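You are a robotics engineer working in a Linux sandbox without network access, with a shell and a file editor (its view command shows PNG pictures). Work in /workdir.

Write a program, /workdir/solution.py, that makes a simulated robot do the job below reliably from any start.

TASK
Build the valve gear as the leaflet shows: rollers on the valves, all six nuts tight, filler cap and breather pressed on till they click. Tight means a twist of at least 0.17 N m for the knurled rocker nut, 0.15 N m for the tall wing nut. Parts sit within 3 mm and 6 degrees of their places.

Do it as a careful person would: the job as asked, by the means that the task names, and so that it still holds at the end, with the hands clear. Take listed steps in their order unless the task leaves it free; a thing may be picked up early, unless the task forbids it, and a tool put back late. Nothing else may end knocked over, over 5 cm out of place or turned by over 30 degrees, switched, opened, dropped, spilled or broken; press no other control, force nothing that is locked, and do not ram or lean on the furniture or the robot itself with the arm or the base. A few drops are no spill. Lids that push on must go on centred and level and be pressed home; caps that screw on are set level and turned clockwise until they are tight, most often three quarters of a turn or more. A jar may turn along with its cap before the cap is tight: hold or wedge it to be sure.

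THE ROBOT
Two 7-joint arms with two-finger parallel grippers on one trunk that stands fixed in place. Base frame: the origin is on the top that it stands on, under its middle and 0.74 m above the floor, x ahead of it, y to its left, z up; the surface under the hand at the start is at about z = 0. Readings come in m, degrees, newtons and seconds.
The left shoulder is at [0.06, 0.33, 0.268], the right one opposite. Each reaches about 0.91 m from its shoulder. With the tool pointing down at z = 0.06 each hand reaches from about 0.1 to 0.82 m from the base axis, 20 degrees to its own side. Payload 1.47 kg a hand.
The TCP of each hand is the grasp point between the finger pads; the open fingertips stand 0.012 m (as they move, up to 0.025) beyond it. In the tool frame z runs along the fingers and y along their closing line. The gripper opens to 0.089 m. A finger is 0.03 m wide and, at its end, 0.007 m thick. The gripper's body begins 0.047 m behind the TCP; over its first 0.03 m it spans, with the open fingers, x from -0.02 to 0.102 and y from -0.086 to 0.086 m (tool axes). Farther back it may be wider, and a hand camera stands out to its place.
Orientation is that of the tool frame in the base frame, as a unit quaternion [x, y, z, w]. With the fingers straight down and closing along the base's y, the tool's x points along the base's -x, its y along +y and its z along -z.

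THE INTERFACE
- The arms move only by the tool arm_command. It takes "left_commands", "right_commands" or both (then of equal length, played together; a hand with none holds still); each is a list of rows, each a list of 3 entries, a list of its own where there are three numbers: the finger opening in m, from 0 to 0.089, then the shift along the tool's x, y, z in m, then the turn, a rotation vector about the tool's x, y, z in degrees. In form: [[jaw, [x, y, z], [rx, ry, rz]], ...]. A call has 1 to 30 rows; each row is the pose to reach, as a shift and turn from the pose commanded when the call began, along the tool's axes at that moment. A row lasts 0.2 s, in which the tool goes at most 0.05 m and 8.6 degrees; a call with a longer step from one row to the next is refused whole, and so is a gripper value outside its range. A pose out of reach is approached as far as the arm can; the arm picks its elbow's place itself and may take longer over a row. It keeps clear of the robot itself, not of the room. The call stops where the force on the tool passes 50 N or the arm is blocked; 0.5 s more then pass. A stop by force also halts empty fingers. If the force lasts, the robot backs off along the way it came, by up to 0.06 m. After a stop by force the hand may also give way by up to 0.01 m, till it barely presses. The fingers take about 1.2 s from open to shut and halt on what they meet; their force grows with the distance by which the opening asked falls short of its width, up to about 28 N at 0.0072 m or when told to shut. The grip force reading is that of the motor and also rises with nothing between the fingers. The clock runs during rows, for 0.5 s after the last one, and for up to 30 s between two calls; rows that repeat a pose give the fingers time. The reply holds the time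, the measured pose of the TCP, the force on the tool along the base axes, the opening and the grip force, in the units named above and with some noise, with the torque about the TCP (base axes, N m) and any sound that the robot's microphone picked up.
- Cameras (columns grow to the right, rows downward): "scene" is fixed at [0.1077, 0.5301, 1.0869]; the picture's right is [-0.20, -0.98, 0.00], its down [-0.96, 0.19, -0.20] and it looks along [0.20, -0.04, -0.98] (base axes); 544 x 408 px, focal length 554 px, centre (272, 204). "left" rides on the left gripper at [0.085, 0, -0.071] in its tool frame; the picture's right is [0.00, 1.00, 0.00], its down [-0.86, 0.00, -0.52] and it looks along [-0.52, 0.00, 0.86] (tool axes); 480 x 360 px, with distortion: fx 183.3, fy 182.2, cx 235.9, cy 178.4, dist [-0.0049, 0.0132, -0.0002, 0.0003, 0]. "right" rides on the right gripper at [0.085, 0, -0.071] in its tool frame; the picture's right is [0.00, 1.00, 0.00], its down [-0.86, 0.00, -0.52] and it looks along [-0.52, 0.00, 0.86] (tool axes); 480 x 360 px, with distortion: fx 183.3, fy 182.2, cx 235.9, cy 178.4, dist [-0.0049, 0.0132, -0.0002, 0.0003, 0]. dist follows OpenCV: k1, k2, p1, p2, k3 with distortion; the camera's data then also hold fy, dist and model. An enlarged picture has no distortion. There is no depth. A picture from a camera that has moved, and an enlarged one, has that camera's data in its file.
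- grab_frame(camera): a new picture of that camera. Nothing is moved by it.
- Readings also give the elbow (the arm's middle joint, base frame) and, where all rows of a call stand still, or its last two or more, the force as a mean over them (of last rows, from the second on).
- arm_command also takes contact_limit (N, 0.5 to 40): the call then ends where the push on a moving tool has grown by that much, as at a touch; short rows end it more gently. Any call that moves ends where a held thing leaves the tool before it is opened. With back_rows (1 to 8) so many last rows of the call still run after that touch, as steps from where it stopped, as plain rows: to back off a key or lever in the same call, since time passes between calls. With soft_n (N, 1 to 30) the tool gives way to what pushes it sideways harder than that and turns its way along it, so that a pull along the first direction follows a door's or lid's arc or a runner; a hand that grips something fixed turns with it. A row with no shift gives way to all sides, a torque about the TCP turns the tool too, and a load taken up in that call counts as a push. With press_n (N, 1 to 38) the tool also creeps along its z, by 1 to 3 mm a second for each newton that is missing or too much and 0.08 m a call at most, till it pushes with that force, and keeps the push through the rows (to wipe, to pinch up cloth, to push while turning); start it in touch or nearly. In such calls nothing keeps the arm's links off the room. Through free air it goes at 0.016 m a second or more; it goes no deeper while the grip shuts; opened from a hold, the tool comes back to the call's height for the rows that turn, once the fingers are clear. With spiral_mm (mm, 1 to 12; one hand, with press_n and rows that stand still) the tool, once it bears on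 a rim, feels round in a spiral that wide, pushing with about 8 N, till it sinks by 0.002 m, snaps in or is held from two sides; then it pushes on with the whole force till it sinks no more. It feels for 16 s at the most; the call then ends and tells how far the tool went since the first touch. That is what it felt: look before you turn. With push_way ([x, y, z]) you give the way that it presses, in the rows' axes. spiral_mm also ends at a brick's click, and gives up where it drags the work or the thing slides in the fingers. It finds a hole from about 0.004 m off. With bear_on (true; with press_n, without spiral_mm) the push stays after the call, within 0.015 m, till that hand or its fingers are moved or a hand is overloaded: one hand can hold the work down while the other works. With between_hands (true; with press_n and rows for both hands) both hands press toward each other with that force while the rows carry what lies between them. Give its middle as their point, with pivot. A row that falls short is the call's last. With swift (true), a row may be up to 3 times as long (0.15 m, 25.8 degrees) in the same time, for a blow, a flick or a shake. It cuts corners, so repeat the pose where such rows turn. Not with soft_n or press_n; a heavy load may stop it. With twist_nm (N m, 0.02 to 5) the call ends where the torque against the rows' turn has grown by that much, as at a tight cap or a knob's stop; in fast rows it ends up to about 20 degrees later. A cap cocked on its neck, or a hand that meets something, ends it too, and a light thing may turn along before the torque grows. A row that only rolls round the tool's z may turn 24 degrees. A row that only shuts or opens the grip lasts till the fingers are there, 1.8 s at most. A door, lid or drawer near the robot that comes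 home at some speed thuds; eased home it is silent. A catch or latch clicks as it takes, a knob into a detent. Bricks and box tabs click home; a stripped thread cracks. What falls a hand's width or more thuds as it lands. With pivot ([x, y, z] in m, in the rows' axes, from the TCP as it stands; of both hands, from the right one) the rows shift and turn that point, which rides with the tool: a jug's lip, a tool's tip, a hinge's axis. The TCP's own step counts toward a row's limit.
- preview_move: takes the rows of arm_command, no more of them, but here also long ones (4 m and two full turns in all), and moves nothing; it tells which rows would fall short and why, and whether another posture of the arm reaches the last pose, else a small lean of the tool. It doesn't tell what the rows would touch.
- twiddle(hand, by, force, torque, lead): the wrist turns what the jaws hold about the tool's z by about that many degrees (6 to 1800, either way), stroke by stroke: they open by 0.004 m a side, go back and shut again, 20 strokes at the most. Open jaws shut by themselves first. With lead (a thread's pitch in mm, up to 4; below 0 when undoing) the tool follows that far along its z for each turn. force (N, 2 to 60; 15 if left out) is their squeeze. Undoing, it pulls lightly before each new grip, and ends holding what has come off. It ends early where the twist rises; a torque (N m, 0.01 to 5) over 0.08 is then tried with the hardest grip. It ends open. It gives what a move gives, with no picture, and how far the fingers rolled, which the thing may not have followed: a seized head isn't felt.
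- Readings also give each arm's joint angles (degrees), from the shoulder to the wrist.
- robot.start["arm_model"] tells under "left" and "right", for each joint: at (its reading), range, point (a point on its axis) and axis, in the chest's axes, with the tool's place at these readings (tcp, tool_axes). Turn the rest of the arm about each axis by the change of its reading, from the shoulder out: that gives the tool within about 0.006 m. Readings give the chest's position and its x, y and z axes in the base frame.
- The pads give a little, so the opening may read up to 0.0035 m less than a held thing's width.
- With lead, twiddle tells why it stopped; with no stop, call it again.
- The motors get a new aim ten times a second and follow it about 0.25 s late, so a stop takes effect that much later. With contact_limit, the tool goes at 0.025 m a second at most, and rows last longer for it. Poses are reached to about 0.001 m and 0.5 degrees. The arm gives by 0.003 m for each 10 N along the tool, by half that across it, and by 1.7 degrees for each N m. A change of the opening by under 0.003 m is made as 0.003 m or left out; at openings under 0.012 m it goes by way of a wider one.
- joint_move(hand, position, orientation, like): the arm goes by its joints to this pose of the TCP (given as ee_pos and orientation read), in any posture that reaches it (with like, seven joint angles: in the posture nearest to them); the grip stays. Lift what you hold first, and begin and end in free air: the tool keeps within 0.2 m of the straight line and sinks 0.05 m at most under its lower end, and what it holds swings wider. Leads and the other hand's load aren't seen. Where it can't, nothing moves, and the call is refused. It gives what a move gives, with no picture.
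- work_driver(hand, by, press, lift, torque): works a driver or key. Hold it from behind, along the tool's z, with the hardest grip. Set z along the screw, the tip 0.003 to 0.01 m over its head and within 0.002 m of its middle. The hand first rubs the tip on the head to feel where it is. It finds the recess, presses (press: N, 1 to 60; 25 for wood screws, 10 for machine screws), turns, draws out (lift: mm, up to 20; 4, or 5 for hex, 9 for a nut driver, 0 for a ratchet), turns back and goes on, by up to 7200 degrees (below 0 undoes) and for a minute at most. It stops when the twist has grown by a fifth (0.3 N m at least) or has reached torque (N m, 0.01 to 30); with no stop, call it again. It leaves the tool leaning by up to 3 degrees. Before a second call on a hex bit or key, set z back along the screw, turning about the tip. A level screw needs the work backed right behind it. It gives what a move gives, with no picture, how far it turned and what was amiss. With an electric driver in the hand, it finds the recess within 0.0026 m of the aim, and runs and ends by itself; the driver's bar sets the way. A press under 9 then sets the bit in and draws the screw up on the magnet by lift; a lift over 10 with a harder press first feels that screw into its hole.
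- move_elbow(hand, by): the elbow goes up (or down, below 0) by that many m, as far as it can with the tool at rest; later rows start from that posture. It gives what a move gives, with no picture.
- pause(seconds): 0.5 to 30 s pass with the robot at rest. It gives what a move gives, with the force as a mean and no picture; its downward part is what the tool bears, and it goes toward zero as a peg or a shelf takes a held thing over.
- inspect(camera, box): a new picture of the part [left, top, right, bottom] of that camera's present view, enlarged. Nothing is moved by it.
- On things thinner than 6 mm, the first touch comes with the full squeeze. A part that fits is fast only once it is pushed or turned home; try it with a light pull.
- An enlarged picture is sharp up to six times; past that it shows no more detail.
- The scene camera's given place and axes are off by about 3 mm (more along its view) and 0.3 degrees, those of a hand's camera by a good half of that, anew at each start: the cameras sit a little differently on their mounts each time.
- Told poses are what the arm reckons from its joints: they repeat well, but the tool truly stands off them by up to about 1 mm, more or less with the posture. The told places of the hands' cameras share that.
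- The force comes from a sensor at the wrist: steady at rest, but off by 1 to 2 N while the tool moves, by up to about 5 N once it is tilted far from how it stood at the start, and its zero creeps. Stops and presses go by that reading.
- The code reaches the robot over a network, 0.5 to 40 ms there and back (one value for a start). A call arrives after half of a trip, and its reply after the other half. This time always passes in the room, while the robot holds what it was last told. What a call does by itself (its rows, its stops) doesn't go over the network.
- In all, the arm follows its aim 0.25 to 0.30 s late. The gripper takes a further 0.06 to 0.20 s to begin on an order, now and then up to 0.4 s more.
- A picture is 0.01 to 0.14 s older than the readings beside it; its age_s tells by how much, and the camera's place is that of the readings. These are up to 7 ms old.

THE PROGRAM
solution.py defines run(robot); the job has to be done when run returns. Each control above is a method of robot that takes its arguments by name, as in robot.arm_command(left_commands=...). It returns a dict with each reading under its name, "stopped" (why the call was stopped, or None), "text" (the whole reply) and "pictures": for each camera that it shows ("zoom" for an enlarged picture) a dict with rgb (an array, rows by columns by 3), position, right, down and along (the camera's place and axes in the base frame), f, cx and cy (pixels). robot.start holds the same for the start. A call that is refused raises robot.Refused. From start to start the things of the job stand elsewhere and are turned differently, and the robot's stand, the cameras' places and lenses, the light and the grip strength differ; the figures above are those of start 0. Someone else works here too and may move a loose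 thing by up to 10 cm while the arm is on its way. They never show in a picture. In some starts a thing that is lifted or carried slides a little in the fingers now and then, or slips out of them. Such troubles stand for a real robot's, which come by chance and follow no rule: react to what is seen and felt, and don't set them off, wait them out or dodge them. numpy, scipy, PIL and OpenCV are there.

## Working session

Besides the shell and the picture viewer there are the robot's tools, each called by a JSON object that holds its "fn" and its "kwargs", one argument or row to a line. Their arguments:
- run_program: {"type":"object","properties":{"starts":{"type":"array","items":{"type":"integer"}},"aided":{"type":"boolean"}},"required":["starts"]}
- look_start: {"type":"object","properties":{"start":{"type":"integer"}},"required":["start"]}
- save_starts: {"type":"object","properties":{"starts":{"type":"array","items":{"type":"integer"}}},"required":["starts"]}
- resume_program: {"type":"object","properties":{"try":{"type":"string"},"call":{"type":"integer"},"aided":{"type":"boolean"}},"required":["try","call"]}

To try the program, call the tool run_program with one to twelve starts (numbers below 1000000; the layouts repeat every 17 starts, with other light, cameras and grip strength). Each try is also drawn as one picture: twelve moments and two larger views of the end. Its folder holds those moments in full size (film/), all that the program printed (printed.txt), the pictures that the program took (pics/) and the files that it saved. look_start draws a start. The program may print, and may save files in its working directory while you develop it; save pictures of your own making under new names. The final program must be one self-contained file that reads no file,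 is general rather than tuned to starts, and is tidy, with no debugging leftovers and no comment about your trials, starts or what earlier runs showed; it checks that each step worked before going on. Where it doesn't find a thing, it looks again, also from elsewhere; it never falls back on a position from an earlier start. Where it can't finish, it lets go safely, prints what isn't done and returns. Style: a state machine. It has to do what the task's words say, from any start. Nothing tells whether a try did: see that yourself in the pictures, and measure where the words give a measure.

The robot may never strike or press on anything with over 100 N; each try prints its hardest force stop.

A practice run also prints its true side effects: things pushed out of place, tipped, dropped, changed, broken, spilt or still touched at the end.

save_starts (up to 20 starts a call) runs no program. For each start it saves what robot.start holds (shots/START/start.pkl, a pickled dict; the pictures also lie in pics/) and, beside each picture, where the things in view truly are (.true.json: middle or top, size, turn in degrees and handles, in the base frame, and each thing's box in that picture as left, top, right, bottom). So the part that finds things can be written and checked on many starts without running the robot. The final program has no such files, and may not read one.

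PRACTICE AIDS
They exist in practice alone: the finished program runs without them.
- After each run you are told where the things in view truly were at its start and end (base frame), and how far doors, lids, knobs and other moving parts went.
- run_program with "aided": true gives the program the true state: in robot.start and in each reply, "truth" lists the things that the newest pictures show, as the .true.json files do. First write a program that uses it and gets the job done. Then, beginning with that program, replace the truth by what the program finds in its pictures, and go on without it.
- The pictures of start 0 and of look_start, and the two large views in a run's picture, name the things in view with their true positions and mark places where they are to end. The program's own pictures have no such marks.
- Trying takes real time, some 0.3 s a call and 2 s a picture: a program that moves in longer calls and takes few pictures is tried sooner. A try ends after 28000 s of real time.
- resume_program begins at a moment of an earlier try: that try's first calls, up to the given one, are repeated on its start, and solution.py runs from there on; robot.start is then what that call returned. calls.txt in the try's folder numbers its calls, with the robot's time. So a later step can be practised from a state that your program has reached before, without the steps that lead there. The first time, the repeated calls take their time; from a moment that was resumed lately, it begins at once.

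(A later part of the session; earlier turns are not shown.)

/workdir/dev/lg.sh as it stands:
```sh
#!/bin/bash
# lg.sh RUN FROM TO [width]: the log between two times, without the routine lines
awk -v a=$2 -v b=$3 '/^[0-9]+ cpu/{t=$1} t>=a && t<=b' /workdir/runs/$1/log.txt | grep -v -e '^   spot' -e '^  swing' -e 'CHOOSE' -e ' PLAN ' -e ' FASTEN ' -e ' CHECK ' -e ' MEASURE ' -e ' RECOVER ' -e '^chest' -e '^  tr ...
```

```bash
cd /workdir && cat dev/src/50_arm.py dev/src/55_moves.py dev/src/60_plan.py
```

```text
# ---------------------------------------------------------------- the arm's postures

class Trouble(Exception):
    """A step did not work; the state machine decides what to do about it."""


TOOL_SPHERES = np.array([(0, 0, 5, 25), (0, 30, -25, 25), (0, -30, -25, 25), (5, 30, -70, 35), (5, -30, -70, 35),
                         (-35, 0, -105, 30), (85, 0, -75, 25), (0, 0, -130, 45), (0, 0, -190, 42),
                         (0, 0, -250, 45)]) * MM


def effort(posture, others):
    """What it takes to go from a posture to each of the others; flipping the wrist over takes more."""
    return np.linalg.norm(others - posture, axis=1) / 500 + 0.4 * (others[:, 5] < 0) * (posture[5] > 0)


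class Chain:
    """One arm's joints. Postures are rows of seven angles."""

    def __init__(self, start, side):
        model = start["arm_model"][side]
        chest = pose(start["chest position"], np.array(start["chest axes"]).T)
        self.at, (self.low, self.high) = np.array(model["at"]), np.array(model["range"]).T
        self.points, self.axes = carry(chest, model["point"]), unit(np.array(model["axis"]) @ chest[:3, :3].T)
        self.tool = chest @ pose(model["tcp"], Rotation.from_matrix(np.array(model["tool_axes"]).T).as_matrix())
        self.foot = self.points[0] * (1, 1, 0)

    def frames(self, q):
        """The tool's poses, and a point on each joint's axis and that axis."""
        T, points, axes = np.tile(np.eye(4), (len(q), 1, 1)), [], []
        for point, axis, turned in zip(self.points, self.axes, np.radians(q - self.at).T):
            points.append(T[:, :3, :3] @ point + T[:, :3, 3])
            axes.append(T[:, :3, :3] @ axis)
            K = np.cross(np.eye(3), axis)
            step = np.tile(np.eye(4), (len(q), 1, 1))
            step[:, :3, :3] += np.multiply.outer(np.sin(turned), K) + np.multiply.outer(1 - np.cos(turned), K @ K)
            step[:, :3, 3] = point - step[:, :3, :3] @ point
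            T = T @ step
        return T @ self.tool, np.stack(points, 1), np.stack(axes, 1)

    def solve(self, targets, seeds, rounds=30):
        """Postures that reach the targets, found from the seeds by least steps, and which of them do."""
        q = np.clip(seeds, self.low + 1, self.high - 1)
        targets, error = np.broadcast_to(targets, (len(q), 4, 4)), np.ones((len(q), 6))
        for _ in range(rounds):
            i = np.nonzero(np.abs(error).max(1) > 1e-4)[0]
            if not len(i):
                break
            T, points, axes = self.frames(q[i])
            turned = Rotation.from_matrix(targets[i, :3, :3] @ T[:, :3, :3].transpose(0, 2, 1)).as_rotvec()
            error[i] = np.hstack([targets[i, :3, 3] - T[:, :3, 3], 0.25 * turned])
            J = np.concatenate([np.cross(axes, T[:, None, :3, 3] - points), 0.25 * axes], 2)
            for _ in range(2):
                square = J.transpose(0, 2, 1) @ J + 2e-5 * np.eye(6)
                step = np.degrees(J @ np.linalg.solve(square, error[i, :, None]))[..., 0]
                at_end = ((q[i] >= self.high - 1) & (step > 0)) | ((q[i] <= self.low + 1) & (step < 0))
                J = J * ~at_end[..., None]
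            step *= np.minimum(1, 25 / (np.abs(step).max(1, keepdims=True) + 1e-9))
            q[i] = np.clip(q[i] + step, self.low + 1, self.high - 1)
        return q, np.abs(error).max(1) < 5e-4

    def seeds(self, target):
        """Postures to start from: the elbow swung to either side, the wrist plain or flipped."""
        dx, dy, _ = carry(target, (0, 0, -0.25)) - self.foot
        way, heading = self.axes[0, 2], np.degrees(np.arctan2(dy, dx))
        q = np.array([(way * heading + swing, -25, -swing, 130, roll, bend, 0) for swing in (0, -35, 35, -70, 70)
                      for roll, bend in ((0, 70), (-160, -65), (160, -65))], float)
        T, _, axes = self.frames(q)
        own_x, own_z = T[:, :3, 0], axes[:, 6]
        q[:, 6] = np.degrees(np.arctan2(np.cross(own_x, target[:3, 0])[:, None] @ own_z[..., None],
                                        (own_x @ target[:3, 0])[:, None, None]))[:, 0, 0]
        return q

    def room(self, q):
        """The least gap between the hand or forearm and the arm's own foot, upper arm, the post and the bench."""
        T, points, _ = self.frames(q)
        shoulder, elbow, wrist = points[:, 1], points[:, 3], points[:, 5]
        balls = np.concatenate([TOOL_SPHERES[:, :3] @ T[:, :3, :3].transpose(0, 2, 1) + T[:, None, :3, 3],
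                                wrist[:, None], (0.7 * wrist + 0.3 * elbow)[:, None]], 1)
        radii = np.append(TOOL_SPHERES[:, 3], (0.055, 0.05))
        gaps = [(balls[..., 2] - radii)[:, -4:].min(1)]
        foot, post = np.tile(self.foot, (len(q), 1)), np.zeros((len(q), 3))
        for a, b, radius, upto in ((foot, shoulder, 0.052, None), (shoulder, shoulder, 0.08, None),
                                   (shoulder, elbow, 0.06, -1), (post, post + 0.5 * Z, 0.06, None)):
            line, v = (b - a)[:, None], balls - a[:, None]
            t = np.clip((v * line).sum(2) / ((line ** 2).sum(2) + 1e-9), 0, 1)
            gaps.append((np.linalg.norm(v - t[..., None] * line, axis=2) - radii - radius)[:, :upto].min(1))
        return np.min(gaps, 0)

    def strain(self, q):
        """How awkward each posture is: 0 is easy, above 3 is barely usable."""
        slack = np.minimum(q - self.low, self.high - q)
        return ((np.maximum(0, 1 - slack / 18) ** 2).sum(1) * 1.5 + np.maximum(0, 1 - self.room(q) / 0.035) ** 2 * 2
                + np.maximum(0, 1 - np.abs(q[:, 5]) / 20) + np.maximum(0, 1 - q[:, 3] / 45) ** 2 * 3
                + (q[:, 2] / 120) ** 2 + 0.5 * (q[:, 5] < 0))

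    def postures(self, paths, near):
        """For each path (a few tool poses), the posture at its first pose from which all are easiest, and its strain."""
        paths = np.array(paths)
        seeds = np.array([np.vstack([self.seeds(path[0]), near]) for path in paths])
        count, q, first, strain = seeds.shape[1], seeds.reshape(-1, 7), None, 0
        for targets in paths.transpose(1, 0, 2, 3):
            q, reached = self.solve(np.repeat(targets, count, 0), q)
            first = q if first is None else first
            strain = np.maximum(strain, np.where(reached, self.strain(q), np.inf))
        best = (strain + effort(near, first)).reshape(-1, count).argmin(1) + count * np.arange(len(paths))
        return first[best], strain[best]

    def ways(self, first, last):
        """Yields ways from posture to posture that keep off the robot: straight, or with the arm more stretched."""
        least = min(0.01, *self.room(np.array([first, last]))) - 0.005
        wave = np.sin(np.linspace(0, np.pi, 31))[:, None]
        for shoulder, elbow in ((0, 0), (-15, -20), (10, -25), (-25, -45), (20, -50)):
            way = np.linspace(first, last, 31) + wave * (0, shoulder, 0, elbow, 0, 0, 0)
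            if ((way > self.low) & (way < self.high)).all() and self.room(way).min() > least:
                yield way


# ---------------------------------------------------------------- moving and looking

def between(start, end, fraction):
    turned = spin(fraction * spin_of(end @ inverse(start)))
    return pose(start[:3, 3] + fraction * (end[:3, 3] - start[:3, 3]), turned @ start[:3, :3])


def line(start, end, step=0.04, degrees=7.5):
    """Tool poses from start to end, a row apart, with a gentle start and stop."""
    count = int(np.ceil(max(span(end[:3, 3], start[:3, 3]) / step, span(spin_of(end @ inverse(start))) / degrees, 1)))
    return [between(start, end, f) for f in (np.append(np.arange(count) + 0.5, count) / count if count > 1 else [1.0])]


def raised(T, height):
    return shift(z=max(0.0, height - T[2, 3])) @ T


def swung(a, b):
    """The least rotation that takes direction a to direction b."""
    axis = np.cross(a, b)
    return pose(axes=spin(unit(axis if span(axis) > 1e-9 else np.cross(a, (0.3, 0.5, 0.8))) * angle(a, b)))


def stops_on(joints, poses):
    """Where to stop on a way through postures so that no leg strays far from a straight line.
    There is no stop where the wrist is nearly stretched, as the posture is ambiguous there."""
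    gone = np.cumsum([0] + [span(a[:3, 3], b[:3, 3]) for a, b in zip(poses, poses[1:])])
    allowed, stops = [i for i, q in enumerate(joints) if abs(q[5]) > 20 or i == len(joints) - 1], [0]
    while stops[-1] < len(joints) - 1:
        ahead = [i for i in allowed if i > stops[-1]]
        stops.append(max([i for i in ahead if gone[i] - gone[stops[-1]] < 0.3], default=ahead[0]))
    return stops[1:]


class Arm:
    """One arm with its gripper and camera."""

    def __init__(self, robot, side, bench):
        self.robot, self.side, self.bench = robot, side, bench
        self.chain, self.mount = Chain(robot.start, side), pose()
        self.lens = robot.start["pictures"][side]
        self.load = self.hold = self.held_width = None  # the part in the fingers, its pose in the tool frame, its width
        self.read(robot.start)
        self.aim, self.opening = self.T, min(self.width, WIDEST)  # what was last commanded

    def read(self, reply):
        side = self.side
        self.T = pose(reply[side + "_ee_pos"], Rotation.from_quat(reply[side + "_orientation"]).as_matrix())
        self.q = np.array(reply[side + "_joint angles"])
        self.width, self.force = reply[side + "_width"], np.array(reply[side + "_wrist_force"])
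        self.reply = reply
        if self.load:
            self.load.T = self.T @ self.hold

    def call(self, control, aim=None, **arguments):
        """Calls a control that moves the arm, and keeps track of the commanded pose, which rows start from."""
        try:
            self.read(getattr(self.robot, control)(**arguments))
        except self.robot.Refused as refusal:
            raise Trouble(f"{control} was refused: {refusal}") from refusal
        followed = aim is not None and not self.reply["stopped"] and self.off(aim) < 0.003
        self.aim = between(aim, self.T, 0.25) if followed else self.T
        return self.reply

    def rows(self, rows, **options):
        """Plays rows of (opening, shift, turn) given in the tool's present axes."""
        opening, step, turned = rows[-1]
        commands = [[float(jaw), [float(v) for v in a], [float(v) for v in b]] for jaw, a, b in rows]
        self.call("arm_command", self.aim @ pose(step, spin(turned)), **{self.side + "_commands": commands}, **options)
        self.opening = opening
        trace(self, rows, options)  #DBG
        return self.reply

    def follow(self, poses, opening=None, **options):
        opening = self.opening if opening is None else opening
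        while True:
            count = 1
            while count < min(30, len(poses)) and span(spin_of(inverse(self.aim) @ poses[count])) < 165:
                count += 1
            steps, poses = [inverse(self.aim) @ T for T in poses[:count]], poses[count:]
            reply = self.rows([(opening, step[:3, 3], spin_of(step)) for step in steps], **options)
            if reply["stopped"] or not poses:
                return reply

    def off(self, T):
        """How far the tool is from T, a degree counting as 2 mm."""
        return max(span(self.T[:3, 3], T[:3, 3]), 2 * MM * span(spin_of(inverse(self.T) @ T)))

    def arrive(self, T):
        if self.reply["stopped"] or self.off(T) > 0.02:
            raise Trouble(f"the arm fell short by {self.off(T):.3f} m: {self.reply['stopped']}")

    def go(self, T, opening=None, step=0.04):
        self.follow(line(self.aim, T, step) + [T], opening)
        self.arrive(T)

    def feel(self, T, limit, step=0.002):
        """Goes slowly towards T and tells whether a touch stopped it."""
        return bool(self.follow(line(self.aim, T, step, 2) + [T], contact_limit=limit)["stopped"])

    def reaches(self, T):
        """Whether the robot itself finds a posture for T that keeps clear of its own body."""
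        step = inverse(self.aim) @ T
        text = self.robot.preview_move(**{self.side + "_commands": [[0.04, step[:3, 3].tolist(), spin_of(step).tolist()]]})["text"]
        if "short by" in text: say('  preview', show(T), text[:400].replace('\n', ' | '))  #DBG
        return "short by" not in text or ("another posture" in text and "no clear" not in text)

    def jaw(self, opening):
        return self.rows([(opening, (0, 0, 0), (0, 0, 0))] * 2)

    def body(self, opening=None):
        """The gripper and its load in the tool frame."""
        solids = gripper(round(max(self.width, opening or 0) / MM))
        return solids + self.load.shape.solids.at(self.hold) if self.load else solids

    def is_clear(self, poses, body, obstacles):
        """Whether the hand keeps off all things on this way; at its two ends it may be as close as it is there."""
        ends = [(T[:3, 3], obstacles.gap(body.at(T))) for T in (poses[0], poses[-1])]
        return all(obstacles.gap(body.at(T)) >= min([0.015] + [gap - MM + 0.1 * span(T[:3, 3], at) for at, gap in ends])
                   for T in poses[1:-1])

    def strain_along(self, poses):
        """The worst strain on the way if the joints follow these poses by least steps, and the last posture."""
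        way = [self.q]
        for T in poses:
            q, reached = self.chain.solve(T, way[-1][None], 6)
            if not reached[0]:
                return np.inf, self.q
            way.append(q[0])
        return self.chain.strain(np.array(way[1:])).max(), way[-1]

    def travel(self, T, then=(), opening=None):
        """Goes through free air to T, in a posture from which the poses in then can be reached as well."""
        body, obstacles = self.body(opening), self.bench.obstacles(self.load)
        strain = self.chain.postures([[T, *then]], self.q)[1][0]
        if strain > HARD:
            raise Trouble("no posture reaches there")
        allowed, start = max(strain, self.chain.strain(self.q[None])[0]) + 0.5, self.aim
        for height in (0, 0.1, 0.16, 0.22):
            corners = [start, raised(start, height), raised(T, height), T]
            legs = [(a, b) for a, b in zip(corners, corners[1:]) if not np.allclose(a, b)]
            way = [start] + [step for a, b in legs for step in line(a, b)]
            if len(way) < 26 and self.is_clear([start] + [s for a, b in legs for s in line(a, b, 0.015)], body, obstacles):
                worst, q = self.strain_along(way + [s for a, b in zip((T, *then), then) for s in line(a, b)])
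                if worst <= allowed and self.chain.strain(q[None])[0] <= strain + 0.5:
                    self.follow(way[1:] + [T], opening)
                    return self.arrive(T)
        self.swing(T, then, opening, body, obstacles)

    def swing(self, T, then, opening, body, obstacles):
        """Travels by the joints, well above the work, where straight moves would wind the arm up."""
        ways = []
        for height, back in itertools.product((0.2, 0.27, 0.36), (0.0, 0.06)):
            begin, end = (raised(P @ shift(z=-back * (P[2, 3] < height)), height) for P in (self.aim, T))
            rise, first = self.strain_along(line(self.aim, begin))
            (last,), (strain,) = self.chain.postures([[end, T, *then]], first)
            if max(rise, strain) == np.inf:
                continue
            for joints in self.chain.ways(first, last):
                poses = list(self.chain.frames(joints)[0])
                if self.is_clear(line(self.aim, begin) + poses + line(end, T), body, obstacles):
                    ways.append((max(rise, strain) + 0.2 * len(ways), begin, joints, poses[:-1] + [end]))
                    break
            if ways and ways[-1][0] < 1.5:
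                break
        if not ways:
            raise Trouble("no clear way leads there")
        _, begin, joints, poses = min(ways, key=lambda way: way[0])
        say('  swing', show(self.T), np.round(self.q), '->', show(poses[-1]), np.round(joints[-1]), len(joints))  #DBG
        if self.off(begin) > 0.01:
            self.follow(line(self.aim, begin))
        for i in stops_on(joints, poses):
            self.call("joint_move", hand=self.side, position=poses[i][:3, 3].tolist(), like=joints[i].tolist(),
                      orientation=Rotation.from_matrix(poses[i][:3, :3]).as_quat().tolist())
            trace(self, [], f'joint_move {np.round(joints[i])}')  #DBG
            self.arrive(poses[i])
        self.go(T, opening)

    def picture(self, points=None, margin=0.0):
        """A picture from where the camera is, enlarged to hold the points with a margin round them."""
        if points is None:
            reply = self.robot.grab_frame(camera=self.side)
        else:
            whole = Picture(self.lens, self.T, self.width, self.mount)
            whole.T = self.T @ CAMERA
            pixels = np.clip(whole.project(points), 0, whole.size)
            half = (pixels.max(0) - pixels.min(0)) / 2 + margin * whole.scale(np.mean(points, 0))
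            half = np.array([4, 3]) * int(np.clip(np.ceil(max(half / (4, 3))), 10, whole.size[1] // 6))
            middle = np.clip(np.round((pixels.max(0) + pixels.min(0)) / 2), half, whole.size - half)
            box = [int(v) for v in (*(middle - half), *(middle + half))]
            reply = self.robot.inspect(camera=self.side, box=box)
        data = reply["pictures"][self.side if points is None else "zoom"]
        picture = Picture(data, self.T, self.width, self.mount)
        note_picture(self, picture, reply)  #DBG
        return picture

    def look(self, points, distance, margin, unlike=(), yaw=None, opening=None, at=None):
        """Takes the camera to where it sees the points from above, but unlike earlier pictures, and takes one."""
        middle, solids = points.mean(0), self.bench.solids(at)
        sights = [-Z] + [spin(Z * a) @ spin(Y * lean) @ -Z for lean in (18, 36) for a in range(0, 360, 45)]
        views = []
        for sight in sights:
            eye = middle - distance * sight
            cost = abs(angle(sight, -Z) - 18 * isinstance(at, Part)) / 50 + 4 * solids.hide(points, eye).mean() + sum(
                2.5 * max(0.0, 1 - angle(sight, middle - p.eye) / 33) for p in unlike)
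            for heading in (yaw_of(self.T) if yaw is None else yaw) + np.arange(0, 360, 45):
                R = swung(-Z, sight) @ tool_down(heading, 12)
                T = pose(eye - carry(R, CAMERA[:3, 3])) @ R
                turned = span(spin_of(T @ inverse(self.T))) if yaw is None else 2 * abs(wrap(heading - yaw))
                views.append((cost + turned / 200 + angle(T[:3, 2], -Z) / 100, T))
        views = sorted(views, key=lambda view: view[0])[:70]
        postures, strains = self.chain.postures([[T] for _, T in views], self.q)
        body, obstacles, tries = self.body(opening), self.bench.obstacles(self.load), 0
        for i in np.argsort([cost for cost, _ in views] + 0.7 * strains + effort(self.q, postures)):
            if strains[i] < 2.5 and tries < 4 and obstacles.gap(body.at(views[i][1])) > 0.018:
                try:
                    self.travel(views[i][1], opening=opening)
                    return self.picture(points, margin)
                except Trouble as trouble:
                    say('view failed', trouble)  #DBG
                    tries += 1
        raise Trouble("the camera cannot be brought there")


HARD = 4.0


# ---------------------------------------------------------------- choosing how to take a part and put it down

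PITCHES = sorted({sign * p for p in (0, 10, 20, 35, 45, 55, 70, 90, 110, 125, 145, 160, 180) for sign in (1, -1)})
STEEPEST = 58
BACK_OFF = 0.045


@dataclass(eq=False)
class Grasp:
    """The tool's pose in a part's frame. It is square if the part's axis is the tool's."""
    G: np.ndarray
    width: float
    pitch: float
    is_square: bool
    cost: float


@lru_cache(maxsize=None)
def grasps(kind):
    found = []
    for grip in kind.grips:
        spots = [(0, depth, 0.4 * k) for k, depth in enumerate(grip.depths)]
        spots += [(side * aside, 4, cost) for aside, cost in ((7, 1.0), (10.5, 1.8)) for side in (-1, 1)]
        for heading, pitch, (aside, depth, cost) in itertools.product(grip.headings, PITCHES, spots):
            G = (pose(np.array(grip.middle) * MM) @ tool_down(heading, pitch)
                 @ shift(aside * MM, 0, depth * MM - fingertip(grip.width * MM)))
            found.append(Grasp(G, grip.width * MM, pitch, pitch == aside == 0, grip.cost + cost))
    return found


def lean_of(tool):
    return 180 - tilt_of(tool)


def likenesses(kind, T, step=15):
    """All poses in which a part stands as it does at T."""
    turns = [turn(Z, a) for a in range(0, 360, step)] if kind.is_round else [UPRIGHT]
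    return [T @ twin @ turned for twin in (UPRIGHT, *kind.twins) for turned in turns]


def tidied(kind, T):
    """The same pose with the part's z as high as its twins allow and, if it is round, its y level."""
    T = max((centred(kind.shape, T @ twin, carry(T, kind.shape.centre)) for twin in (UPRIGHT, *kind.twins)),
            key=lambda twin: round(twin[2, 2], 3))
    return T @ turn(Z, np.degrees(np.arctan2(-T[2, 1], -T[2, 0]))) if kind.is_round and abs(T[2, 2]) < 0.999 else T


def nearest_likeness(kind, target, T):
    """The pose, of those in which a part stands as at target, to which it turns least from T."""
    twins = [centred(kind.shape, target @ twin, carry(target, kind.shape.centre)) for twin in (UPRIGHT, *kind.twins)]
    if kind.is_round:
        twins = [pose(twin[:3, 3], swung(T[:3, 2], twin[:3, 2])[:3, :3] @ T[:3, :3]) for twin in twins]
    return min(twins, key=lambda twin: span(spin_of(twin @ inverse(T))))


@dataclass
class Stance:
    """A pose of the tool at a part, the opening with which the fingers come or go, and how awkward it all is."""
    T: np.ndarray
    opening: float
    cost: float
    grasp: Grasp = None


def stance(tool, width, way_out, obstacles, clearances, leeway=MM):
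    """The stance at a tool pose with the widest clearance (mm a side) that leaves the way out free, or None."""
    for k, clearance in enumerate(clearances):
        opening = min(round(width / MM + 2 * clearance), 88)
        body = gripper(opening, round(width / MM))
        gap = obstacles.gap(body.at(tool), 0.005)
        if gap > leeway and all(obstacles.gap(body.at(pose(way_out * d) @ tool), 0.005) > leeway
                                for d in (0.008, 0.02, 0.04)):
            return Stance(tool, opening * MM, 0.3 * k + max(0.0, 1 - gap / 0.003))
    return None


def easiest(arm, stances, path_of):
    """The stances that the arm can take along a path of poses, the least awkward first."""
    if not stances:
        return []
    postures, strains = arm.chain.postures([path_of(s) for s in stances], arm.q)
    for s, cost in zip(stances, 0.7 * strains + effort(arm.q, postures)):
        s.cost += cost
    return sorted((s for s, strain in zip(stances, strains) if strain < HARD), key=lambda s: s.cost)


def seat_path(kind, tool):
    """The poses that fitting takes the tool through: over the work, down, and round if it has to screw."""
    return [shift(z=0.07) @ tool, tool] + [tool @ turn(Z, a) for a in (60, 120, 180) if kind.torque]


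def at_seat(arm, kind, seat, G, width, obstacles):
    """The best stance for fitting a part that is held at G (the tool's pose in the part's frame), or None."""
    tools = [shift(z=kind.fall) @ centred(kind.shape, T, carry(seat, kind.shape.centre)) @ G for T in likenesses(kind, seat)]
    stances = [stance(tool, width, Z, obstacles, (4, 2), kind.leeway) for tool in tools if lean_of(tool) < kind.slant + 4]
    return next(iter(easiest(arm, [s for s in stances if s], lambda s: seat_path(kind, s.T))), None)


def free_spots(bench, part, near):
    """A few places on the bare bench, near a point, with room round them for a part and the hand."""
    spots = carry(bench.station, box_of_shifts((200, 280, 0), 20)) * (1, 1, 0)
    solids = bench.solids(part)
    room = np.min([solids.distance(spots + height * Z) for height in (0.003, 0.06)], 0) - part.shape.reach
    reach = np.linalg.norm(spots - bench.feet[0], axis=1)
    cost = np.linalg.norm(spots - near, axis=1) + 6 * np.maximum(0, 0.06 - room) + 4 * np.maximum(0, 0.24 - reach)
    chosen = []
    for i in np.argsort(cost):
        if len(chosen) < 3 and room[i] > 0.012 and all(span(spots[i], spot) > 0.06 for spot in chosen):
            chosen.append(spots[i])
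    return chosen


def at_rest(arm, part, G, width, rests, spots, obstacles):
    """The best stance for laying a part that is held at G on one of the spots, in one of these ways, or None.
    Where the hand cannot lean far enough, the part is let go a little askew and above the bench, to settle."""
    shape, stances = part.shape, []
    for rest, spot in itertools.product(rests, spots):
        turned = min((rest @ twin for twin in likenesses(part.kind, UPRIGHT)), key=lambda way: lean_of(way @ G))
        tool = turned @ G
        for askew, drop in ((0, 0), (0, 3), (12, 2), (0, 6), (24, 2), (12, 6), (24, 7)):
            eased = between(turned, swung(tool[:3, 2], -Z) @ turned, min(1.0, askew / (lean_of(tool) + 1e-6)))
            lowest = carry(eased, shape.cloud)[:, 2].min() - carry(eased, shape.centre)[2]
            T = centred(shape, eased, spot + ((drop + 1) * MM - lowest) * Z)
            if lean_of(T @ G) < STEEPEST and stance(T @ G, width, Z, Obstacles([]), (6,)):
                for yaw in range(0, 360, 30):
                    found = stance(about_centre(shape, T, yaw * Z) @ G, width, Z, obstacles, (6,))
                    if found:
                        found.cost += askew / 12 + drop / 4
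                        stances.append(found)
                break
    return next(iter(easiest(arm, stances, lambda s: [shift(z=0.06) @ s.T, s.T])), None)


def at_part(arm, part, choice, obstacles):
    """Yields stances for taking a part by one of some grasps, roughly the best first."""
    def cost(grasp):
        return (grasp.cost + lean_of(part.T @ grasp.G) / 50 + min(abs(grasp.pitch), 180 - abs(grasp.pitch)) / 80
                + sum(2.5 * max(0.3, 1 - span(spin_of(part.T @ grasp.G @ inverse(T))) / 35) - 0.75 for T in part.failed_grasps))

    choice, batch = sorted((g for g in choice if (part.T[2] @ g.G[:, 2]) < -np.cos(np.radians(STEEPEST))), key=cost), []
    for grasp in choice:
        tool = part.T @ grasp.G
        found = stance(tool, grasp.width, -tool[:3, 2], obstacles, (6, 3.5, 2))
        if found:
            found.grasp, found.cost = grasp, found.cost + cost(grasp)
            batch.append(found)
        if len(batch) == 48 or grasp is choice[-1]:
            yield from easiest(arm, batch, lambda s: [s.T @ shift(z=-BACK_OFF), s.T])
            batch = []


def plan_fitting(arm, part, seat, obstacles):
    """A stance from which the part can be taken straight to its seat, or None."""
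    choice = [g for g in grasps(part.kind) if (abs(g.pitch) <= part.kind.slant if part.kind.slant else g.is_square)]
    for found in itertools.islice(at_part(arm, part, choice, obstacles), 24):
        if at_seat(arm, part.kind, seat, found.grasp.G, found.grasp.width, obstacles) and arm.reaches(found.T):
            return found
    return None


def plan_moving(arm, part, obstacles):
    """A stance from which the part can be laid on a free spot, upright or at least a quarter turn nearer to that."""
    kind, spots = part.kind, free_spots(arm.bench, part, part.centre)[:1]
    for rests in ([UPRIGHT], [ON_SIDE, OTHER_SIDE] if tilt_of(part.T) > 110 else []):
        choice = [g for g in grasps(kind)
                  if any(lean_of(rest @ g.G) < STEEPEST + 24 or rest is not UPRIGHT and kind.is_round for rest in rests)]
        plans = []
        for found in itertools.islice(at_part(arm, part, choice, obstacles), 100):
            if plans and found.cost > plans[0][0]:
                break
            laid = at_rest(arm, part, found.grasp.G, found.grasp.width, rests, spots, obstacles)
            if laid:
                plans = sorted(plans + [(found.cost + max(0.0, laid.cost - 1), found)], key=lambda plan: plan[0])
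        for _, found in plans[:5]:
            if arm.reaches(found.T):
                return found
    return None


def lies_on(upper, lower):
    """Whether lifting the lower part would lift the upper one."""
    cloud = carry(upper.T, upper.shape.cloud)
    return any(lower.shape.solids.at(shift(z=z) @ lower.T).distance(cloud).min() < -2 * MM for z in (0.006, 0.014, 0.03))
```

```bash
cd /workdir && grep -n -e TROUBLE runs/018_start10/log.txt | cut -c1-200; echo; tail -5 runs/018_start10/printed.txt; dev/lg.sh 018_start10 1950 2400 230
```

```text
120:TROUBLE PICK joint_move was refused: it found no way there; nothing moved
135:TROUBLE FIT joint_move was refused: it found no way there; nothing moved
139:TROUBLE FIT joint_move was refused: it found no way there; nothing moved
143:TROUBLE FIT joint_move was refused: it found no way there; nothing moved
147:TROUBLE FIT joint_move was refused: it found no way there; nothing moved
151:TROUBLE FIT joint_move was refused: it found no way there; nothing moved
155:TROUBLE FIT joint_move was refused: it found no way there; nothing moved
159:TROUBLE FIT joint_move was refused: it found no way there; nothing moved
163:TROUBLE FIT joint_move was refused: it found no way there; nothing moved
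167:TROUBLE FIT joint_move was refused: it found no way there; nothing moved
171:TROUBLE FIT joint_move was refused: it found no way there; nothing moved
479:TROUBLE SEARCH no breather is in sight
499:TROUBLE SEARCH no breather is in sight
508:TROUBLE SEARCH no breather is in sight
533:TROUBLE SEARCH no breather is in sight
552:TROUBLE SEARCH no breather is in sight
585:TROUBLE SEARCH no breather is in sight
594:TROUBLE SEARCH no breather is in sight
607:TROUBLE SEARCH no breather is in sight
617:TROUBLE SEARCH no breather is in sight
629:TROUBLE SEARCH no breather is in sight
640:TROUBLE SEARCH no breather is in sight
656:TROUBLE SEARCH no breather is in sight
667:TROUBLE SEARCH no breather is in sight
681:TROUBLE SEARCH no breather is in sight

Not done: breather (1), filler cap (1)
1960 cpu97 SEARCH 2 breather
known: r cap [254, 272, 28] 0.68; d nut [364, 551, 7] 0.36; guide [472, 765, 7] 0.67;
TROUBLE SEARCH no breather is in sight
2021 cpu99 SEARCH 2 breather
known: r cap [254, 272, 28] 0.68; d nut [364, 551, 7] 0.36; guide [472, 765, 7] 0.67;
TROUBLE SEARCH no breather is in sight
2069 cpu103 SEARCH 2 breather
known: r cap [254, 272, 28] 0.68; d nut [364, 551, 7] 0.36; guide [472, 765, 7] 0.67;
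TROUBLE SEARCH no breather is in sight
2104 cpu106 SEARCH 2 breather
known: r cap [254, 272, 28] 0.68; d nut [364, 551, 7] 0.36; guide [472, 765, 7] 0.67;
TROUBLE SEARCH no breather is in sight
2137 cpu108 SEARCH 2 breather
known: r cap [254, 272, 28] 0.68; d nut [364, 551, 7] 0.36; guide [472, 765, 7] 0.67;
TROUBLE SEARCH no breather is in sight
2170 cpu111 SEARCH 2 breather
known: r cap [254, 272, 28] 0.68; d nut [364, 551, 7] 0.36; guide [472, 765, 7] 0.67;
TROUBLE SEARCH no breather is in sight
2195 cpu113 SEARCH 2 breather
known: r cap [254, 272, 28] 0.68; d nut [364, 551, 7] 0.36; guide [472, 765, 7] 0.67;
TROUBLE SEARCH no breather is in sight
2223 cpu115 SEARCH 2 breather
view failed no clear way leads there
known: r cap [254, 272, 28] 0.68; d nut [364, 551, 7] 0.36; guide [472, 765, 7] 0.67;
TROUBLE SEARCH no breather is in sight
2265 cpu118 FINISH 2 breather
```

```bash
cd /workdir && grep -n -e TROUBLE runs/018_start3/log.txt | cut -c1-200; tail -60 runs/018_start3/log.txt | cut -c1-200
```

```text
137:TROUBLE FIT joint_move was refused: it found no way there; nothing moved
141:TROUBLE FIT joint_move was refused: it found no way there; nothing moved
145:TROUBLE FIT joint_move was refused: it found no way there; nothing moved
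149:TROUBLE LAY_DOWN joint_move was refused: it found no way there; nothing moved
153:TROUBLE FIT joint_move was refused: it found no way there; nothing moved
157:TROUBLE FIT joint_move was refused: it found no way there; nothing moved
161:TROUBLE LAY_DOWN joint_move was refused: it found no way there; nothing moved
165:TROUBLE FIT joint_move was refused: it found no way there; nothing moved
277:TROUBLE SEARCH no rocker is in sight
283:TROUBLE SEARCH no rocker is in sight
289:TROUBLE SEARCH no rocker is in sight
302:TROUBLE SEARCH no rocker is in sight
308:TROUBLE SEARCH no rocker is in sight
315:TROUBLE SEARCH no rocker is in sight
322:TROUBLE SEARCH no rocker is in sight
331:TROUBLE SEARCH no rocker is in sight
341:TROUBLE SEARCH no rocker is in sight
352:TROUBLE SEARCH no rocker is in sight
360:TROUBLE SEARCH no rocker is in sight
370:TROUBLE SEARCH no rocker is in sight
380:TROUBLE SEARCH no rocker is in sight
389:TROUBLE SEARCH no rocker is in sight
TROUBLE SEARCH no rocker is in sight
813 cpu78 RECOVER 11 rocker
813 cpu78 CHOOSE 11 rocker
813 cpu78 SEARCH 11 rocker
   spot 563 [428.  31.] 47 rocker <(315.9,757.7,13.8) yaw 1.9 tilt 87.7 m20 e0.27 t0.54> False
  swing (74.5,767.6,262.8) yaw 111.4 tilt 8.5v [ -1. -41. -73. 116. -31.  78.  49.] -> (228.3,138.9,234.7) yaw 116.0 tilt 25.2v [ 14. -41.  42. 143.   4.  82. 158.] 31
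  swing (423.4,467.4,255.4) yaw 120.8 tilt 12.1v [-11. -14.  -3. 127. -13.  71. 112.] -> (68.1,170.1,255.2) yaw 120.8 tilt 12.0v [ 12. -80.  36. 149.  30. 115. 149.] 31
  swing (68.6,169.4,255.6) yaw 121.0 tilt 12.4v [ 11. -80.  36. 149.  30. 116. 148.] -> (200.3,246.9,222.7) yaw 119.2 tilt 29.8v [  8. -41.  27. 149.   4.  96. 144.] 31
  swing (200.0,247.0,222.6) yaw 118.9 tilt 29.7v [  6. -42.  28. 149.   5.  96. 143.] -> (43.2,784.4,254.8) yaw 118.9 tilt 12.0v [-91. -11.   1. 128.  -7.  53.  33.] 31
known: g nut [254, 216, 61] 0.00; g nut [254, 326, 61] 0.00; cover [433, 335, 38] 0.35; asket [451, 679, 8] 0.69; ather [327, 597, 12] 0.28; d nut [75, 568, 6] 0.61; d nut [175, 510, 5] 0.64; d nut [4
TROUBLE SEARCH no rocker is in sight
846 cpu81 RECOVER 11 rocker
846 cpu81 CHOOSE 11 rocker
846 cpu81 SEARCH 11 rocker
   spot 595 [21. 72.] 58 rocker <(336.4,731.1,22.9) yaw 179.2 tilt 4.3v m8 e0.29 t0.46> False
  swing (119.3,471.0,264.8) yaw -170.2 tilt 6.3v [-82. -71.   2. 158.   9.  94. 109.] -> (-17.0,165.2,360.0) yaw 143.7 tilt 27.0v [131. -39.   3. 129. -13. 113. -83.] 31
view failed no clear way leads there
view failed no clear way leads there
view failed no clear way leads there
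view failed no clear way leads there
known: g nut [254, 216, 61] 0.00; g nut [254, 326, 61] 0.00; cover [433, 335, 38] 0.35; asket [451, 679, 8] 0.69; ather [327, 597, 12] 0.28; d nut [75, 568, 6] 0.61; d nut [175, 510, 5] 0.64; d nut [4
TROUBLE SEARCH no rocker is in sight
876 cpu85 RECOVER 11 rocker
876 cpu85 CHOOSE 11 rocker
876 cpu85 SEARCH 11 rocker
  swing (-101.5,331.8,241.9) yaw 142.7 tilt 27.0v [140. -45.  27. 147.  15. 103. -60.] -> (164.7,490.9,255.0) yaw 142.7 tilt 12.0v [-45. -61.   2. 157. -10.  86. 100.] 31
  swing (164.7,490.8,255.6) yaw 142.8 tilt 12.1v [-45. -61.   2. 156. -10.  86. 100.] -> (400.7,93.3,200.0) yaw 101.4 tilt 47.9v [ 47.  21.   5. 100. -28. 100. 156.] 31
  swing (219.3,831.2,230.1) yaw 100.3 tilt 30.5v [-31.  41. -50.  74.   6.  97.  19.] -> (151.4,58.2,201.6) yaw 46.2 tilt 39.7v [ 68.   0.   1. 122.   3.  97. 119.] 31
known: g nut [254, 216, 61] 0.00; g nut [254, 326, 61] 0.00; cover [433, 335, 38] 0.35; asket [451, 679, 8] 0.69; ather [327, 597, 12] 0.28; d nut [75, 568, 6] 0.61; d nut [175, 510, 5] 0.64; d nut [4
TROUBLE SEARCH no rocker is in sight
912 cpu87 RECOVER 11 rocker
912 cpu87 CHOOSE 11 rocker
912 cpu87 SEARCH 11 rocker
   spot 631 [229. 315.] 66 rocker <(272.7,172.7,9.6) yaw 3.0 tilt 89.8 m65 e0.26 t0.87> False
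   spot 631 [24. 23.] 36 rocker <(346.5,680.8,23.7) yaw -0.3 tilt 86.5 m18 e0.34 t0.42> False
  swing (49.7,782.4,255.1) yaw 31.1 tilt 12.1v [  2. -63. -69. 119. -52.  83. -22.] -> (46.6,184.9,255.2) yaw 31.1 tilt 12.0v [ 83. -67.  16. 156.   4.  96. 120.] 31
  swing (47.2,184.7,255.9) yaw 31.0 tilt 11.7v [ 79. -68.  18. 156.   6.  97. 116.] -> (228.4,559.4,263.5) yaw 31.2 tilt 7.0v [-25. -36. -24. 139. -11.  81. -10.] 31
  swing (-100.1,440.7,232.7) yaw 81.6 tilt 30.2v [-69. -68. -57. 139. -26. 110. -14.] -> (215.8,129.7,240.1) yaw 85.8 tilt 22.9v [ 40. -49.  26. 154.  -4.  72. 143.] 31
known: g nut [254, 216, 61] 0.00; g nut [254, 326, 61] 0.00; cover [433, 335, 38] 0.35; asket [451, 679, 8] 0.69; ather [327, 597, 12] 0.28; d nut [75, 568, 6] 0.61; d nut [175, 510, 5] 0.64; d nut [4
TROUBLE SEARCH no rocker is in sight
958 cpu91 RECOVER 11 rocker
958 cpu91 CHOOSE 11 rocker
958 cpu91 SEARCH 11 rocker
  swing (181.0,437.6,255.5) yaw 179.7 tilt 12.3v [-21. -58.  -7. 153. -11.  96. 155.] -> (456.7,433.3,257.8) yaw -179.1 tilt 12.7v [-66. -25.  51. 129.   8.  63. 161.] 31
   spot 670 [448.  46.] 70 rocker <(324.2,684.5,28.8) yaw 0.3 tilt 4.8v m27 e0.34 t0.47> False
   spot 670 [413.  22.] 33 rocker <(323.1,637.0,16.2) yaw -2.2 tilt 88.1 m35 e0.31 t0.56> False
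  swing (456.8,432.7,258.9) yaw -179.1 tilt 12.7v [-64. -24.  50. 129.   7.  63. 161.] -> (-39.2,216.5,249.0) yaw -179.0 tilt 24.0v [149. -51.   2. 152. -11.  99. -29.] 31
  swing (-39.6,216.4,248.9) yaw -178.8 tilt 23.7v [145. -51.   4. 152.  -9.  98. -32.] -> (430.5,853.8,258.0) yaw 92.3 tilt 12.4v [149. -95.  40.  72. 134. 134.  14.] 31
known: g nut [254, 216, 61] 0.00; g nut [254, 326, 61] 0.00; cover [433, 335, 38] 0.35; asket [451, 679, 8] 0.69; ather [327, 597, 12] 0.28; d nut [75, 568, 6] 0.61; d nut [175, 510, 5] 0.64; d nut [4
TROUBLE SEARCH no rocker is in sight
998 cpu94 RECOVER 11 rocker
998 cpu94 CHOOSE 11 rocker
998 cpu94 SEARCH 11 rocker
  swing (430.4,854.0,256.7) yaw 92.3 tilt 12.4v [150. -94.  43.  72. 130. 132.  13.] -> (484.4,601.5,206.7) yaw 39.7 tilt 38.2v [-24.  11.   7. 112. -42.  70.  46.] 31
   spot 700 [228. 314.] 68 rocker <(280.7,172.2,10.1) yaw 0.1 tilt 90.0v m68 e0.24 t0.90> False
  swing (459.8,145.9,211.6) yaw 33.7 tilt 36.8v [ 11.  23.  29.  93. -26. 101.  80.] -> (-10.0,179.0,270.0) yaw -16.0 tilt 26.5v [100. -48.  23. 146.  -1. 100. 100.] 31
  swing (-10.1,178.6,231.7) yaw -15.9 tilt 26.5v [ 97. -50.  28. 152.   2.  94.  99.] -> (138.9,608.3,270.0) yaw -15.9 tilt 12.0v [-52. -41. -24. 143.  -4.  75. -86.] 31
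known: g nut [254, 216, 61] 0.00; g nut [254, 326, 61] 0.00; cover [433, 335, 38] 0.35; asket [451, 679, 8] 0.69; ather [327, 597, 12] 0.28; d nut [75, 568, 6] 0.61; d nut [175, 510, 5] 0.64; d nut [4
TROUBLE SEARCH no rocker is in sight
1054 cpu97 FINISH 11 rocker
```

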